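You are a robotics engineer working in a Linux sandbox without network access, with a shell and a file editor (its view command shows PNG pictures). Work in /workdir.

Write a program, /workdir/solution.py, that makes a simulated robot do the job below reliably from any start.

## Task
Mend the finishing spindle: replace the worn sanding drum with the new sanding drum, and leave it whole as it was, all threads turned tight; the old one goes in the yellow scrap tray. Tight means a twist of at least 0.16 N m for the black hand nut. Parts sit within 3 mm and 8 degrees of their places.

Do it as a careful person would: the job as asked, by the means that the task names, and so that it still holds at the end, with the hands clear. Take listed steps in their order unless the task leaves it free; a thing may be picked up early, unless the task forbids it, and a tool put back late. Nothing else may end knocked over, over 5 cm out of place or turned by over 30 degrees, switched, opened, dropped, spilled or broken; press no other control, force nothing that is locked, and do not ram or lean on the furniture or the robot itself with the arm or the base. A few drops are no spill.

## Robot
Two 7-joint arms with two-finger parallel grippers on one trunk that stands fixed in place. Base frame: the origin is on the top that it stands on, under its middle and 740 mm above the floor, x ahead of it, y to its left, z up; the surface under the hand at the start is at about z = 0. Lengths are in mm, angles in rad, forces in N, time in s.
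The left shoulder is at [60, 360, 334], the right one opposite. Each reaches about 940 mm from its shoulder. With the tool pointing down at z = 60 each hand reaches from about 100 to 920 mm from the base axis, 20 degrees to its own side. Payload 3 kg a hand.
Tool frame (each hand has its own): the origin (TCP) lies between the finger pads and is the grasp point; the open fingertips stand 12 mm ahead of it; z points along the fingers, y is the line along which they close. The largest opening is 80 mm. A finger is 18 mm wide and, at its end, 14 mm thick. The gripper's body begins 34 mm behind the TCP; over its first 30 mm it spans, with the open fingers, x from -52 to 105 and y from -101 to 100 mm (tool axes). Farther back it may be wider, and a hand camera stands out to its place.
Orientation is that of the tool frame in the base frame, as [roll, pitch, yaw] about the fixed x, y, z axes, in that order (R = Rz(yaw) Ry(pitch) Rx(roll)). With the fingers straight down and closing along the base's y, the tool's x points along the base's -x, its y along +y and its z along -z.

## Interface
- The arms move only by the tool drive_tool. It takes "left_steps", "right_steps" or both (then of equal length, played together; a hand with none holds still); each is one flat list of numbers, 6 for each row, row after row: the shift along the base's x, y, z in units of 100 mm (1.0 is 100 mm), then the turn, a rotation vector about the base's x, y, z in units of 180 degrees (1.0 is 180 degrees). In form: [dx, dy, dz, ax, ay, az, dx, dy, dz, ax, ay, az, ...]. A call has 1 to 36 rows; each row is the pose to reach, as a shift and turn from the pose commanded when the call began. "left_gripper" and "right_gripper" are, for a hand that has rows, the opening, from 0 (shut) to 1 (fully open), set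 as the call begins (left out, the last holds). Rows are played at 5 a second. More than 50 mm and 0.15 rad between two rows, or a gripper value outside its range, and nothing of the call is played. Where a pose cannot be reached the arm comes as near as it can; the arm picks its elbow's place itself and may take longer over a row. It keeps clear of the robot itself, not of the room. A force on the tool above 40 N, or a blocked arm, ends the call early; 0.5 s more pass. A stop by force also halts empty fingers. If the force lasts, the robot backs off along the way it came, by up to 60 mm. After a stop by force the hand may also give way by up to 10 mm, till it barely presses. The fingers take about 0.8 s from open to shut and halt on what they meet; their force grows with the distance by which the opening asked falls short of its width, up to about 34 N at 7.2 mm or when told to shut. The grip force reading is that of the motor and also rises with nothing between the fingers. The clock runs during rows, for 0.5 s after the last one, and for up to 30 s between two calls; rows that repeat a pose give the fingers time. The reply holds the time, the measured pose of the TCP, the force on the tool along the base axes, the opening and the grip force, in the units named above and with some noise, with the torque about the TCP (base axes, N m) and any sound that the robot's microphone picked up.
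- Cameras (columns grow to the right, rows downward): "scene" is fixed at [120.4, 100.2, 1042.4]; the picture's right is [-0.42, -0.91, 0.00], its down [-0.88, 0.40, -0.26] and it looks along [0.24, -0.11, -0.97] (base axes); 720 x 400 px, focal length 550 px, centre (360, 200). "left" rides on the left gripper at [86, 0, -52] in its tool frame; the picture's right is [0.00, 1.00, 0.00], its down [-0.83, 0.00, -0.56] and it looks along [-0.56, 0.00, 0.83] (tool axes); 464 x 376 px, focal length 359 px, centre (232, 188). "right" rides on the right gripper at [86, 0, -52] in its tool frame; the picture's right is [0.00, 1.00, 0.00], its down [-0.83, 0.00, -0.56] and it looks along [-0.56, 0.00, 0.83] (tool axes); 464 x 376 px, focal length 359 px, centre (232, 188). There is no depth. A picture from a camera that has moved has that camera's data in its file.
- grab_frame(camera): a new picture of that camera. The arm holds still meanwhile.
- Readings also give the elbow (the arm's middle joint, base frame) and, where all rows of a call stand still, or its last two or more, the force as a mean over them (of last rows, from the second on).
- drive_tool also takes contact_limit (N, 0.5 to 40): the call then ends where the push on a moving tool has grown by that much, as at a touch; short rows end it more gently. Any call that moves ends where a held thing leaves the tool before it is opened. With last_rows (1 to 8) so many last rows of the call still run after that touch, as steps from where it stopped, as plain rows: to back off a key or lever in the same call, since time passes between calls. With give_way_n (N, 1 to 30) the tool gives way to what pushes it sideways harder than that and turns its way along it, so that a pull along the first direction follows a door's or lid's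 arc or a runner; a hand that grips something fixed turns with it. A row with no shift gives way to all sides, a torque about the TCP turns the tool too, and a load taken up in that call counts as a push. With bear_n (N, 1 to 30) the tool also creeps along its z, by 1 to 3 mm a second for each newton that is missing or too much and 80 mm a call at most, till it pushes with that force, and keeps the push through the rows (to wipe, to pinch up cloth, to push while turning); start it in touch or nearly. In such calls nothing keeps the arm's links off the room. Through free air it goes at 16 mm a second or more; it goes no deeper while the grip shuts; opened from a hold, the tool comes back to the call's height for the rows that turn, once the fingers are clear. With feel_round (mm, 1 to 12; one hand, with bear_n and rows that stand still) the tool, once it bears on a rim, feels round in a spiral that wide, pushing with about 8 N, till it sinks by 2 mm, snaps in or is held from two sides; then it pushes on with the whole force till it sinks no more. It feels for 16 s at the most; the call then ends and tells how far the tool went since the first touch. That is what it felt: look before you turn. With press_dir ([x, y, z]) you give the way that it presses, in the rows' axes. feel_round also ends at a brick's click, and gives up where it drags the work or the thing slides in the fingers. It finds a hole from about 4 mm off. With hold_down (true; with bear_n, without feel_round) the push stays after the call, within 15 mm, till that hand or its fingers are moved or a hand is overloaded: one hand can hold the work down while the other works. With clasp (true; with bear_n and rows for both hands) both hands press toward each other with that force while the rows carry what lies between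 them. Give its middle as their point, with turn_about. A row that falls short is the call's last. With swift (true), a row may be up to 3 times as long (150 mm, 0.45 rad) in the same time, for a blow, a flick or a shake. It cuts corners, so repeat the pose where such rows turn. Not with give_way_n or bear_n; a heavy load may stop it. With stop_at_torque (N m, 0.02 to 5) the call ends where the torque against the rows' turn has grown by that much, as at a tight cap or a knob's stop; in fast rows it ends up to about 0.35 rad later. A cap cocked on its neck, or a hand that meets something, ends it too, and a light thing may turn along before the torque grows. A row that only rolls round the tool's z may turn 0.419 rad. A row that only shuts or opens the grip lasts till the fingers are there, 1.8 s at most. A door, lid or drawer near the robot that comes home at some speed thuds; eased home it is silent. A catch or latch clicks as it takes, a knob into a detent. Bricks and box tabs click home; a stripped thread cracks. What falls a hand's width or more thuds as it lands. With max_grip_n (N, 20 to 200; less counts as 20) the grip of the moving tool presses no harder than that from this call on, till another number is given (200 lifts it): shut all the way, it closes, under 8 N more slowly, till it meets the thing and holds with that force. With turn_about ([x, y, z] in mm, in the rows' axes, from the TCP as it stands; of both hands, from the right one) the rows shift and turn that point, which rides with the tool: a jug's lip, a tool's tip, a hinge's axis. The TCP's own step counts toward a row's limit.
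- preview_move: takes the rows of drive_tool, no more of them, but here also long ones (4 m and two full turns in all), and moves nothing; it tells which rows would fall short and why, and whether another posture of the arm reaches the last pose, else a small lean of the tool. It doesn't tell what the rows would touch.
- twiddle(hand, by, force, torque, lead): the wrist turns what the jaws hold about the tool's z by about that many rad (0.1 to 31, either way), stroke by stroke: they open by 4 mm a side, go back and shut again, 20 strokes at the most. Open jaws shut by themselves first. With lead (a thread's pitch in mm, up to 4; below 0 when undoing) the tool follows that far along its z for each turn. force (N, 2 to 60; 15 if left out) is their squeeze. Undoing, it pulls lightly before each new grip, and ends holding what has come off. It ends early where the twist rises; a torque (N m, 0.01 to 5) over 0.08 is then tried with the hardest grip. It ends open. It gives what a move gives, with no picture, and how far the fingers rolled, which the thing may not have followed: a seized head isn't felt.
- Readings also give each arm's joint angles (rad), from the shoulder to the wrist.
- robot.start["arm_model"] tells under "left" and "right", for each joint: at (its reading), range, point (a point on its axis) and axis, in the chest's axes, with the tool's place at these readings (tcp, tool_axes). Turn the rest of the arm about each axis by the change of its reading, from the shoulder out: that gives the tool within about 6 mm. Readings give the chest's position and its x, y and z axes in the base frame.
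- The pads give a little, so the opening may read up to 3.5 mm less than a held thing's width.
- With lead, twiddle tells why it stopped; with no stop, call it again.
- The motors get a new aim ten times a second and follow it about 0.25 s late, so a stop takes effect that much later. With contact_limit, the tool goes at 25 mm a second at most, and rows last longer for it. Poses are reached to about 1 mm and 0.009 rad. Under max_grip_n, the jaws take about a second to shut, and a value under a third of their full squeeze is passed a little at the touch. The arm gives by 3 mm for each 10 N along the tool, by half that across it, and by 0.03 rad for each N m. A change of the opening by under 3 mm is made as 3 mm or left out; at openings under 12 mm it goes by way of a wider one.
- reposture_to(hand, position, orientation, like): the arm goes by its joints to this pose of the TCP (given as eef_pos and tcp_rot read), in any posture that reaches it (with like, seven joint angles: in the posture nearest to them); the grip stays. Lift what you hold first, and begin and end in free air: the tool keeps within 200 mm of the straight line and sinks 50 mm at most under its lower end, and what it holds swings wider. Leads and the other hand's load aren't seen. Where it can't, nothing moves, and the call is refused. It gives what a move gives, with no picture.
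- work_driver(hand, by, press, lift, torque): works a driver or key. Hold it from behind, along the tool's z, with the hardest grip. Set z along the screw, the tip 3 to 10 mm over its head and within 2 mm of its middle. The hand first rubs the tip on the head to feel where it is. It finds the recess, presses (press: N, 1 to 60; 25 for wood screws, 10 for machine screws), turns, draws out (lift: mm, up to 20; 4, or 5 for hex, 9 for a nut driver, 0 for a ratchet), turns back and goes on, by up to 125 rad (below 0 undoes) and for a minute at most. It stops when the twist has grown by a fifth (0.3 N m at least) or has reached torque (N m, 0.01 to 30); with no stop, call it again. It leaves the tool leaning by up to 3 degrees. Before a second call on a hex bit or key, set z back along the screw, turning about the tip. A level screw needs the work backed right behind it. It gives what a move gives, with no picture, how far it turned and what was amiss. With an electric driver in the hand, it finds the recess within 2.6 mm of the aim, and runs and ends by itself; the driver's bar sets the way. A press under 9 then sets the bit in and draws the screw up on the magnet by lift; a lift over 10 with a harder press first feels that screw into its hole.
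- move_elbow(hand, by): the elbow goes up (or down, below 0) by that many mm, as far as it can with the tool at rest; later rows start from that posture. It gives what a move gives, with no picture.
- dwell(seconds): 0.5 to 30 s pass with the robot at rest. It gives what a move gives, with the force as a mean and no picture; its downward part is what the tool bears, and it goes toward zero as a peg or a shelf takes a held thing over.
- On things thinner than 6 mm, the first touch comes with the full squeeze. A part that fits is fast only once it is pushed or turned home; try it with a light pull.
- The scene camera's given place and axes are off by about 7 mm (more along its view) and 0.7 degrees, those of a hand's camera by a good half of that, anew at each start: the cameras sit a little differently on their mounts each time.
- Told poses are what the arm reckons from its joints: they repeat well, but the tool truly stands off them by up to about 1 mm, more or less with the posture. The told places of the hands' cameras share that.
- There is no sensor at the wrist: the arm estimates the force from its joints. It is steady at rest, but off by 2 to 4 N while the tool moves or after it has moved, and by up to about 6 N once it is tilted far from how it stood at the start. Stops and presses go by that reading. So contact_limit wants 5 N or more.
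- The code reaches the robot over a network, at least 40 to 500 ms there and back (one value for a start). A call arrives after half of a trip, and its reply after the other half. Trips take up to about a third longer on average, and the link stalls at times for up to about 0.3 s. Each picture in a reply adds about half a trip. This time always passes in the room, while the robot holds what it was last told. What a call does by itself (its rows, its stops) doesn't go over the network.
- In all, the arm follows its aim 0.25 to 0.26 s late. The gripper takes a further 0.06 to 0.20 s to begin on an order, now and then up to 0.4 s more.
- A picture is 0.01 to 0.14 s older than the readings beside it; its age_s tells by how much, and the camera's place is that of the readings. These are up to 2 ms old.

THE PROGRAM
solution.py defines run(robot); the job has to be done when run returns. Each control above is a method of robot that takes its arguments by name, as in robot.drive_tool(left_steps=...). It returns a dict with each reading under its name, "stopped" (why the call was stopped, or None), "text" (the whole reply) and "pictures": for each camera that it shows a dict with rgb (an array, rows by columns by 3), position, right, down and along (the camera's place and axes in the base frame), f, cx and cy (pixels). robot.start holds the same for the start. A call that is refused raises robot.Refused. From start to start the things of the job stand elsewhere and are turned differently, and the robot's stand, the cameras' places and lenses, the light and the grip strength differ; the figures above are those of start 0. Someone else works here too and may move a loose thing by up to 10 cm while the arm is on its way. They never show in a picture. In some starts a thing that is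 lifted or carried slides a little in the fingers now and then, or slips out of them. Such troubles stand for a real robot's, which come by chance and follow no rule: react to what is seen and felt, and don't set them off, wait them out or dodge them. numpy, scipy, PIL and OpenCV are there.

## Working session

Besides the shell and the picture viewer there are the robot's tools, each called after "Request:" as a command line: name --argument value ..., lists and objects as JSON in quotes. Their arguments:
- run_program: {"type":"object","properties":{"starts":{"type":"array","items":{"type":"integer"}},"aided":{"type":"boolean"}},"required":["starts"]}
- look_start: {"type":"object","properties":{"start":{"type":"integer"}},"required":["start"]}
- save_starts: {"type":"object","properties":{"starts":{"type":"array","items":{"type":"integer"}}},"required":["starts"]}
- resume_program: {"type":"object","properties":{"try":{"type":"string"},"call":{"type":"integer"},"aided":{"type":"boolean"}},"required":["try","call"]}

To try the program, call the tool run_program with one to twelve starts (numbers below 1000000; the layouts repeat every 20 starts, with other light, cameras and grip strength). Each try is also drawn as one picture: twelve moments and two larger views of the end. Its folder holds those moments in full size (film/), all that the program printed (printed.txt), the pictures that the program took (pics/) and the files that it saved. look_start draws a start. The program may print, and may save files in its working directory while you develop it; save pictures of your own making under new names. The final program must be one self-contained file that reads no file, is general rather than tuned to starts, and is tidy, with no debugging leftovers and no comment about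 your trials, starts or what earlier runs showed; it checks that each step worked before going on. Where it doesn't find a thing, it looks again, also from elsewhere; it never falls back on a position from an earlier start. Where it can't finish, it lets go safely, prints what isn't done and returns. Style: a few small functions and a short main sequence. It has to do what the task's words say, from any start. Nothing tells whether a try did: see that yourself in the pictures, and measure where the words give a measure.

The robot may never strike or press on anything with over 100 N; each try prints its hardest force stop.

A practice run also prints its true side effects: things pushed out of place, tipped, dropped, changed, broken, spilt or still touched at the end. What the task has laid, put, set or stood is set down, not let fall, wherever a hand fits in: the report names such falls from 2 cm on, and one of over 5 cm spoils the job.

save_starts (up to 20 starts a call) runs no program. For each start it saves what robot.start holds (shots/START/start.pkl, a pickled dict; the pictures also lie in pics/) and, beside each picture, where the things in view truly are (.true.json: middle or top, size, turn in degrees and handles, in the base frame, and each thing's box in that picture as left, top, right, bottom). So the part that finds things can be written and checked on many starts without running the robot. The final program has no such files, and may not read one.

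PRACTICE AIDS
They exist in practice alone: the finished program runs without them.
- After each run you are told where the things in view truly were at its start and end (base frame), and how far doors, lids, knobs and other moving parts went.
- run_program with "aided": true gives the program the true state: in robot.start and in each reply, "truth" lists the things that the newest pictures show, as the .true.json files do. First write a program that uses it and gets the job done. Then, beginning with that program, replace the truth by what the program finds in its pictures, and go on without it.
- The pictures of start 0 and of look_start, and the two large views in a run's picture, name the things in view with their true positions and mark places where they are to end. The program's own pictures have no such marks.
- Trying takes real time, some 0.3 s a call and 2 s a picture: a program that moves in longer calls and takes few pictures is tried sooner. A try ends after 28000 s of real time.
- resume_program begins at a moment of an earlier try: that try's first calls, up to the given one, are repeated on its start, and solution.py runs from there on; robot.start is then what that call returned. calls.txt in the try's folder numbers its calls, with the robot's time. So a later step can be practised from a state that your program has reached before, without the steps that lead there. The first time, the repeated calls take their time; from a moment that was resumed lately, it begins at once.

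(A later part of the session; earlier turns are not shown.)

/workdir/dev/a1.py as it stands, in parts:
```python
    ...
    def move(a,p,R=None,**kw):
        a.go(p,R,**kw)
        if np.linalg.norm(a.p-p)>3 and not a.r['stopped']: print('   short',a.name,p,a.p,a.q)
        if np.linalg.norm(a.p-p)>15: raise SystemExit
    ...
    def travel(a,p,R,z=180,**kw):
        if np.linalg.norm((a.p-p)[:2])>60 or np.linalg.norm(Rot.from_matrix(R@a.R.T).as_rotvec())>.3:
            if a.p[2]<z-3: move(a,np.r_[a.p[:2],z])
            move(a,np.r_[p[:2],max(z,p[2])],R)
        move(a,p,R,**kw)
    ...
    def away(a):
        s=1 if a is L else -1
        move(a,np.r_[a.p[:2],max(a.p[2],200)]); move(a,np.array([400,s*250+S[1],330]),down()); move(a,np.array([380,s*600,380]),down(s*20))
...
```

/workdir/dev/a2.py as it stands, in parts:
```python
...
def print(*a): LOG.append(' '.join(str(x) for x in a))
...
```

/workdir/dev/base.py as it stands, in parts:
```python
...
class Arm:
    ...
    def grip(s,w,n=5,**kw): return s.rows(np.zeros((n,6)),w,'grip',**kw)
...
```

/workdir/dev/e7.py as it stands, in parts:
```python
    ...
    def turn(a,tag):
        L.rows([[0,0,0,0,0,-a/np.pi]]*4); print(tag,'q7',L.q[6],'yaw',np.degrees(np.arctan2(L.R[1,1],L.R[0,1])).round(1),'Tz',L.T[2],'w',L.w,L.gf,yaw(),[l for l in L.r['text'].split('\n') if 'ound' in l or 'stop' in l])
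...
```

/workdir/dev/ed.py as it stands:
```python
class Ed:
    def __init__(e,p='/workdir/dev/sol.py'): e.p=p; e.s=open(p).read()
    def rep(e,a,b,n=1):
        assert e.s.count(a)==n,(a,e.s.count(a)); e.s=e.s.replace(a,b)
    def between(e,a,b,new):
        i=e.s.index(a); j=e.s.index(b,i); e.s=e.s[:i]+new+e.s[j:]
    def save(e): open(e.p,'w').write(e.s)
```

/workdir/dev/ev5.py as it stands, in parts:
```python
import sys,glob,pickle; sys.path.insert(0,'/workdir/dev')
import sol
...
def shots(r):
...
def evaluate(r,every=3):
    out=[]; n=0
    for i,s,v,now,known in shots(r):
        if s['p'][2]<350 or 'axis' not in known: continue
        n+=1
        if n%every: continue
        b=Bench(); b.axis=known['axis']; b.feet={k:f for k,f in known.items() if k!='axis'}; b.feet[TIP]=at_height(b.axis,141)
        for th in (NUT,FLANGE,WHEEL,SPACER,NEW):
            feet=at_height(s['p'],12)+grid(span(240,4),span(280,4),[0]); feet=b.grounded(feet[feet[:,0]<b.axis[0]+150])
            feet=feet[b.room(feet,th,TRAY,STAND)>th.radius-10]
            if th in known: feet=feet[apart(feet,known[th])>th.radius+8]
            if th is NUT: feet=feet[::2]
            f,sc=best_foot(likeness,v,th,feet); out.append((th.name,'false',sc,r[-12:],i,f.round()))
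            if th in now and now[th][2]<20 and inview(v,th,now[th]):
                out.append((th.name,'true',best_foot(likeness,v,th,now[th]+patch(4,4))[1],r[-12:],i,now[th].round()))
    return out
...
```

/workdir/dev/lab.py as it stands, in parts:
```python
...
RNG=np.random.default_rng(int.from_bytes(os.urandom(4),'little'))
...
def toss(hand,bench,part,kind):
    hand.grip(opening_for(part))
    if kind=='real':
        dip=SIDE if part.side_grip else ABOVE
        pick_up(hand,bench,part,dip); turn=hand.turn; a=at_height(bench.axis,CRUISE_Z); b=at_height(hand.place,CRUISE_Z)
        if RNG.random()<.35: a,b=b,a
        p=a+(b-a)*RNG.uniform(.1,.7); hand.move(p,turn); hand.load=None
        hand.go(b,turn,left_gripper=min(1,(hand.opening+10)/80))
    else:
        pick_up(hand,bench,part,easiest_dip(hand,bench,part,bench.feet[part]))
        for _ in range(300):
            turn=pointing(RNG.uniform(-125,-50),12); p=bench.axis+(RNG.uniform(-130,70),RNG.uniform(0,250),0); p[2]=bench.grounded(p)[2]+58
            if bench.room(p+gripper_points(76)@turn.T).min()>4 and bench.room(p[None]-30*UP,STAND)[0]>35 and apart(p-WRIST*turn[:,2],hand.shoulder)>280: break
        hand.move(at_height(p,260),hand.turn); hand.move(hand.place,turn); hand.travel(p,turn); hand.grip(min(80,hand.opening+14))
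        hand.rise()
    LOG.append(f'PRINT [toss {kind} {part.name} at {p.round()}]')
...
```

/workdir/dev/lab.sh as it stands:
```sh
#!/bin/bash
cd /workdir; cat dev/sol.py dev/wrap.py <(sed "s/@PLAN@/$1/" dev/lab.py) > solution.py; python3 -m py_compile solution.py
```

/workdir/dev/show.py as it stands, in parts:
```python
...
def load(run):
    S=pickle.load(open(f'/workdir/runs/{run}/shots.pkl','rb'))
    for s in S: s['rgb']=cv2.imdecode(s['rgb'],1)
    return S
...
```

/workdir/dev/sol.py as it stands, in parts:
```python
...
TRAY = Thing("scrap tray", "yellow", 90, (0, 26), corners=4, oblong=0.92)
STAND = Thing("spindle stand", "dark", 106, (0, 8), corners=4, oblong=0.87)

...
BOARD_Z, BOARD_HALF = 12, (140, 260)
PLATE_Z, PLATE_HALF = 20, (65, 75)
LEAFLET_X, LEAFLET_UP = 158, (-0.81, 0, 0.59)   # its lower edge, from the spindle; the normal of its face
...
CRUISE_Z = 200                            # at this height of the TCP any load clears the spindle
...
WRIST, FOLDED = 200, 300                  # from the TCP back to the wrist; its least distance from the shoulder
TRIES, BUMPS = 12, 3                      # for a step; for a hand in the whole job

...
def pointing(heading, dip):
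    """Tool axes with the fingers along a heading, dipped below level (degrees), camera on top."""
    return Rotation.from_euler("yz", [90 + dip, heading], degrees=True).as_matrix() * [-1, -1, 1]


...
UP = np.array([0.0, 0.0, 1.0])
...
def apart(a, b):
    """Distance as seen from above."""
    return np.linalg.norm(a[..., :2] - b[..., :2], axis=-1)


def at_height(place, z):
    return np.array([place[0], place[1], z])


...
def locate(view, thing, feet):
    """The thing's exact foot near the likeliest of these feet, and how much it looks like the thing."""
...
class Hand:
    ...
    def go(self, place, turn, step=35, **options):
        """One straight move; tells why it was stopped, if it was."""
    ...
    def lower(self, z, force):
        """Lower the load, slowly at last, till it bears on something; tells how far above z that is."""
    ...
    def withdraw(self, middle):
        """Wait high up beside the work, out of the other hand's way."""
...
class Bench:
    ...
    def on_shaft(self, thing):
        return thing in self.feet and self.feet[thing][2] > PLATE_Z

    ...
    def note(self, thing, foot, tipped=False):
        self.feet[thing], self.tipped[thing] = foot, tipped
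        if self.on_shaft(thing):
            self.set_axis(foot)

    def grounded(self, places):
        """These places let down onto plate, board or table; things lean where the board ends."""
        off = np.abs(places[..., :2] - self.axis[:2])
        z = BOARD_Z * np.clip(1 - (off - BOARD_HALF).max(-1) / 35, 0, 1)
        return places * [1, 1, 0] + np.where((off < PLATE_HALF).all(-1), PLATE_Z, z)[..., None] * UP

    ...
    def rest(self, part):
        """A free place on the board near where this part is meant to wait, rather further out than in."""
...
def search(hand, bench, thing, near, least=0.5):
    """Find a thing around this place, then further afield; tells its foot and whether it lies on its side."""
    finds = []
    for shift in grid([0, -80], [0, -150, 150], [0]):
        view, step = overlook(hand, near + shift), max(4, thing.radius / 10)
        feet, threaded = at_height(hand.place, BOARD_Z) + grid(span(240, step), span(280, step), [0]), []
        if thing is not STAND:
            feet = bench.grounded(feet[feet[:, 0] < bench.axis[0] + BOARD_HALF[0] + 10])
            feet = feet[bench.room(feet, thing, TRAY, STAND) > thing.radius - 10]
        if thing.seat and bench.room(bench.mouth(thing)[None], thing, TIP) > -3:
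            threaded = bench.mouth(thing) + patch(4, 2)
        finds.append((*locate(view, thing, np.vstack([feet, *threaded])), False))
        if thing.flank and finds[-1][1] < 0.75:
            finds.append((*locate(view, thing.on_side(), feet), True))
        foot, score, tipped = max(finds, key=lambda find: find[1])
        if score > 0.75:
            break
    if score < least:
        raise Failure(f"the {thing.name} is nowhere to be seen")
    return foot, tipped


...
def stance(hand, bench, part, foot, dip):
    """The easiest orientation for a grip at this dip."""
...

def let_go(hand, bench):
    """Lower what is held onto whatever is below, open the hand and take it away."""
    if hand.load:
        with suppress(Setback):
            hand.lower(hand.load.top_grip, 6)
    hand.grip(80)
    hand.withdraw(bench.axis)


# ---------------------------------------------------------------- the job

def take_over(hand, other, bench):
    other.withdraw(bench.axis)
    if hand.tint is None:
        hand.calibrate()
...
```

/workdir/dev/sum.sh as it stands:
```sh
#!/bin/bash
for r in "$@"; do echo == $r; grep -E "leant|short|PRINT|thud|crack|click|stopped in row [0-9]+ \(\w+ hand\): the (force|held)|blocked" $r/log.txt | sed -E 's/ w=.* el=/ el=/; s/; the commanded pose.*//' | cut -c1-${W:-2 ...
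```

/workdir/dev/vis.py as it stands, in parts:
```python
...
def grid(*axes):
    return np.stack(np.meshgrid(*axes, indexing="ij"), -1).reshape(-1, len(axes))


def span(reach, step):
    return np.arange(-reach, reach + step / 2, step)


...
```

Request:
run_program --starts '[400,404,408,415]' --aided true

```text
start 400: the program ran to its end; ended at 2262 s after 847 calls; force stops 0; side effects: spindle drum was dropped, not set down; spindle worn was dropped, not set down; picture: runs/051_start400/film.png
truly, at the start (base frame, mm): new sanding drum middle [296.0, -122.0, 29.0], turned -14.0 degrees; polishing brush wheel middle [370.0, 60.0, 104.0], turned -90.0 degrees; steel flange middle [370.0, 60.0, 126.0], turned -90.0 degrees; black hand nut middle [370.0, 60.0, 141.0], turned -90.0 degrees; worn sanding drum middle [370.0, 60.0, 55.0], turned -90.0 degrees; scrap tray top [425.0, -115.0, 16.0], turned -90.0 degrees; yellow scrap tray middle [425.0, -115.0, 25.0], turned -90.0 degrees; orange buffing cloth middle [486.0, -369.0, 15.0], its own corners [[435.0, -349.0, 1.0], [372.0, -402.0, 12.0], [586.0, -337.0, 1.0], [544.0, -268.0, 1.0]], 30% lying open; spindle leaflet middle [630.0, 60.0, 133.0], turned -90.0 degrees; spindle stand middle [370.0, 60.0, 77.0], turned -90.0 degrees; spindle board middle [370.0, 60.0, 6.0], turned -90.0 degrees
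truly, at the end (base frame, mm): new sanding drum middle [370.0, 60.0, 55.0], turned 164.0 degrees; polishing brush wheel middle [369.0, 60.0, 104.0], turned -90.0 degrees; steel flange middle [369.0, 60.0, 126.0], turned -89.0 degrees; black hand nut middle [370.0, 60.0, 141.0], turned 49.0 degrees; worn sanding drum middle [426.0, -116.0, 33.0], turned 75.0 degrees; scrap tray top [425.0, -115.0, 16.0], turned -90.0 degrees; blue work t-shirt middle [482.0, 543.0, 44.0], its own corners (two of the hem, then the upper outer ends) [[388.0, 535.0, 4.0], [492.0, 562.0, 2.0], [401.0, 414.0, 12.0], [413.0, 602.0, 1.0]], the middle of its top edge [592.0, 511.0, 4.0], 12% lying open; orange buffing cloth middle [486.0, -369.0, 15.0], its own corners [[435.0, -349.0, 1.0], [372.0, -402.0, 12.0], [586.0, -337.0, 1.0], [544.0, -268.0, 1.0]], 30% lying open
The new drum is fitted, the nut is tight and the worn drum is in the scrap tray.

start 404: the program ran to its end; ended at 545 s after 202 calls; force stops 0; side effects: spindle worn is still touched; picture: runs/051_start404/film.png
truly, at the start (base frame, mm): new sanding drum middle [205.0, -120.0, 29.0], turned 142.0 degrees; polishing brush wheel middle [270.0, 10.0, 104.0], turned -90.0 degrees; steel flange middle [270.0, 10.0, 126.0], turned -90.0 degrees; black hand nut middle [270.0, 10.0, 141.0], turned -90.0 degrees; scrap tray top [325.0, -165.0, 16.0], turned -90.0 degrees; spindle leaflet middle [539.0, -6.0, 133.0], turned -90.0 degrees; orange buffing cloth middle [386.0, -419.0, 15.0], its own corners [[335.0, -399.0, 1.0], [272.0, -452.0, 12.0], [486.0, -387.0, 1.0], [444.0, -318.0, 1.0]], 30% lying open; yellow scrap tray middle [325.0, -165.0, 25.0], turned -90.0 degrees; spindle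 stand middle [270.0, 10.0, 77.0], turned -90.0 degrees
truly, at the end (base frame, mm): new sanding drum middle [205.0, -120.0, 29.0], turned 142.0 degrees; brass spacer middle [315.0, 114.0, 19.0], turned -89.0 degrees; polishing brush wheel middle [152.0, 79.0, 30.0], turned -90.0 degrees; steel flange middle [383.0, 145.0, 16.0], turned -90.0 degrees; black hand nut middle [382.0, 224.0, 22.0], turned -93.0 degrees; worn sanding drum middle [168.0, 292.0, 28.0], turned -86.0 degrees; scrap tray top [325.0, -165.0, 16.0], turned -90.0 degrees; blue work t-shirt middle [382.0, 493.0, 44.0], its own corners (two of the hem, then the upper outer ends) [[288.0, 485.0, 4.0], [392.0, 512.0, 2.0], [301.0, 364.0, 12.0], [313.0, 552.0, 1.0]], the middle of its top edge [492.0, 461.0, 4.0], 12% lying open; orange buffing cloth middle [386.0, -419.0, 15.0], its own corners [[335.0, -399.0, 1.0], [272.0, -452.0, 12.0], [486.0, -387.0, 1.0], [444.0, -318.0, 1.0]], 30% lying open
Stopped: there is no room for the hand at the worn drum. Not done: worn drum to the tray, new drum to the spindle, spacer to the spindle, brush wheel to the spindle, flange to the spindle, hand nut to the spindle

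start 408: the program ran to its end; ended at 1954 s after 857 calls; force stops 0; side effects: spindle drum was dropped, not set down; spindle spacer was dropped, not set down; spindle worn was dropped, not set down; picture: runs/051_start408/film.png
truly, at the start (base frame, mm): new sanding drum middle [301.0, 10.0, 29.0], turned 50.0 degrees; brass spacer middle [370.0, 160.0, 79.0], turned -90.0 degrees; polishing brush wheel middle [370.0, 160.0, 104.0], turned -90.0 degrees; steel flange middle [370.0, 160.0, 126.0], turned -90.0 degrees; black hand nut middle [370.0, 160.0, 141.0], turned -90.0 degrees; worn sanding drum middle [370.0, 160.0, 55.0], turned -90.0 degrees; blue work t-shirt middle [482.0, 643.0, 44.0], its own corners (two of the hem, then the upper outer ends) [[388.0, 635.0, 4.0], [493.0, 661.0, 2.0], [401.0, 514.0, 12.0], [413.0, 702.0, 1.0]], the middle of its top edge [592.0, 611.0, 4.0], 12% lying open; yellow scrap tray middle [425.0, -15.0, 25.0], turned -90.0 degrees; spindle leaflet middle [628.0, 220.0, 133.0], turned -91.0 degrees; spindle stand middle [370.0, 160.0, 77.0], turned -90.0 degrees; spindle board middle [370.0, 160.0, 6.0], turned -90.0 degrees; orange buffing cloth middle [486.0, -269.0, 15.0], its own corners [[435.0, -249.0, 1.0], [372.0, -302.0, 12.0], [586.0, -237.0, 1.0], [544.0, -168.0, 1.0]], 30% lying open
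truly, at the end (base frame, mm): new sanding drum middle [370.0, 160.0, 55.0], turned -135.0 degrees; brass spacer middle [370.0, 160.0, 79.0], turned -31.0 degrees; polishing brush wheel middle [371.0, 160.0, 104.0], turned -92.0 degrees; black hand nut middle [406.0, 233.0, 34.0], turned -112.0 degrees; worn sanding drum middle [427.0, -17.0, 33.0], turned -146.0 degrees; blue work t-shirt middle [482.0, 642.0, 44.0], its own corners (two of the hem, then the upper outer ends) [[388.0, 635.0, 4.0], [493.0, 661.0, 2.0], [401.0, 514.0, 12.0], [413.0, 702.0, 1.0]], the middle of its top edge [592.0, 611.0, 4.0], 12% lying open; orange buffing cloth middle [486.0, -269.0, 15.0], its own corners [[435.0, -249.0, 1.0], [372.0, -302.0, 12.0], [586.0, -237.0, 1.0], [544.0, -168.0, 1.0]], 30% lying open
Stopped: the left hand met something. Not done: hand nut to the spindle

start 415: the program ran to its end; ended at 536 s after 188 calls; force stops 0; side effects: spindle worn was dropped, not set down; picture: runs/051_start415/film.png
truly, at the start (base frame, mm): new sanding drum middle [183.0, -25.0, 29.0], turned 53.0 degrees; polishing brush wheel middle [320.0, 160.0, 104.0], turned -90.0 degrees; steel flange middle [320.0, 160.0, 126.0], turned -90.0 degrees; black hand nut middle [320.0, 160.0, 141.0], turned -90.0 degrees; worn sanding drum middle [320.0, 160.0, 55.0], turned -90.0 degrees; scrap tray top [375.0, -15.0, 16.0], turned -90.0 degrees; spindle leaflet middle [584.0, 169.0, 133.0], turned -92.0 degrees; yellow scrap tray middle [375.0, -15.0, 25.0], turned -90.0 degrees; blue work t-shirt middle [432.0, 643.0, 44.0], its own corners (two of the hem, then the upper outer ends) [[338.0, 635.0, 4.0], [442.0, 662.0, 2.0], [351.0, 514.0,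 12.0], [363.0, 702.0, 1.0]], the middle of its top edge [542.0, 611.0, 4.0], 12% lying open; spindle stand middle [320.0, 160.0, 77.0], turned -90.0 degrees; spindle board middle [320.0, 160.0, 6.0], turned -90.0 degrees; orange buffing cloth middle [436.0, -269.0, 15.0], its own corners [[385.0, -249.0, 1.0], [322.0, -302.0, 12.0], [536.0, -237.0, 1.0], [494.0, -168.0, 1.0]], 30% lying open
truly, at the end (base frame, mm): new sanding drum middle [183.0, -25.0, 29.0], turned 53.0 degrees; brass spacer middle [365.0, 265.0, 19.0], turned -76.0 degrees; polishing brush wheel middle [202.0, 140.0, 30.0], turned -90.0 degrees; steel flange middle [432.0, 296.0, 16.0], turned -90.0 degrees; black hand nut middle [432.0, 375.0, 22.0], turned -113.0 degrees; worn sanding drum middle [291.0, 343.0, 29.0], turned -89.0 degrees; scrap tray top [375.0, -15.0, 16.0], turned -90.0 degrees; spindle stand middle [320.0, 160.0, 77.0], turned -90.0 degrees; spindle board middle [320.0, 160.0, 6.0], turned -90.0 degrees; spindle leaflet middle [584.0, 169.0, 133.0], turned -92.0 degrees; blue work t-shirt middle [432.0, 643.0, 44.0], its own corners (two of the hem, then the upper outer ends) [[338.0, 635.0, 4.0], [442.0, 662.0, 2.0], [351.0, 514.0, 12.0], [363.0, 702.0, 1.0]], the middle of its top edge [542.0, 611.0, 4.0], 12% lying open; orange buffing cloth middle [436.0, -269.0, 15.0], its own corners [[385.0, -249.0, 1.0], [322.0, -302.0, 12.0], [536.0, -237.0, 1.0], [494.0, -168.0, 1.0]], 30% lying open; yellow scrap tray middle [375.0, -15.0, 25.0], turned -90.0 degrees
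Stopped: the left hand cannot reach [266. 345. 260.]. Not done: worn drum to the tray, new drum to the spindle, spacer to the spindle, brush wheel to the spindle, flange to the spindle, hand nut to the spindle
```

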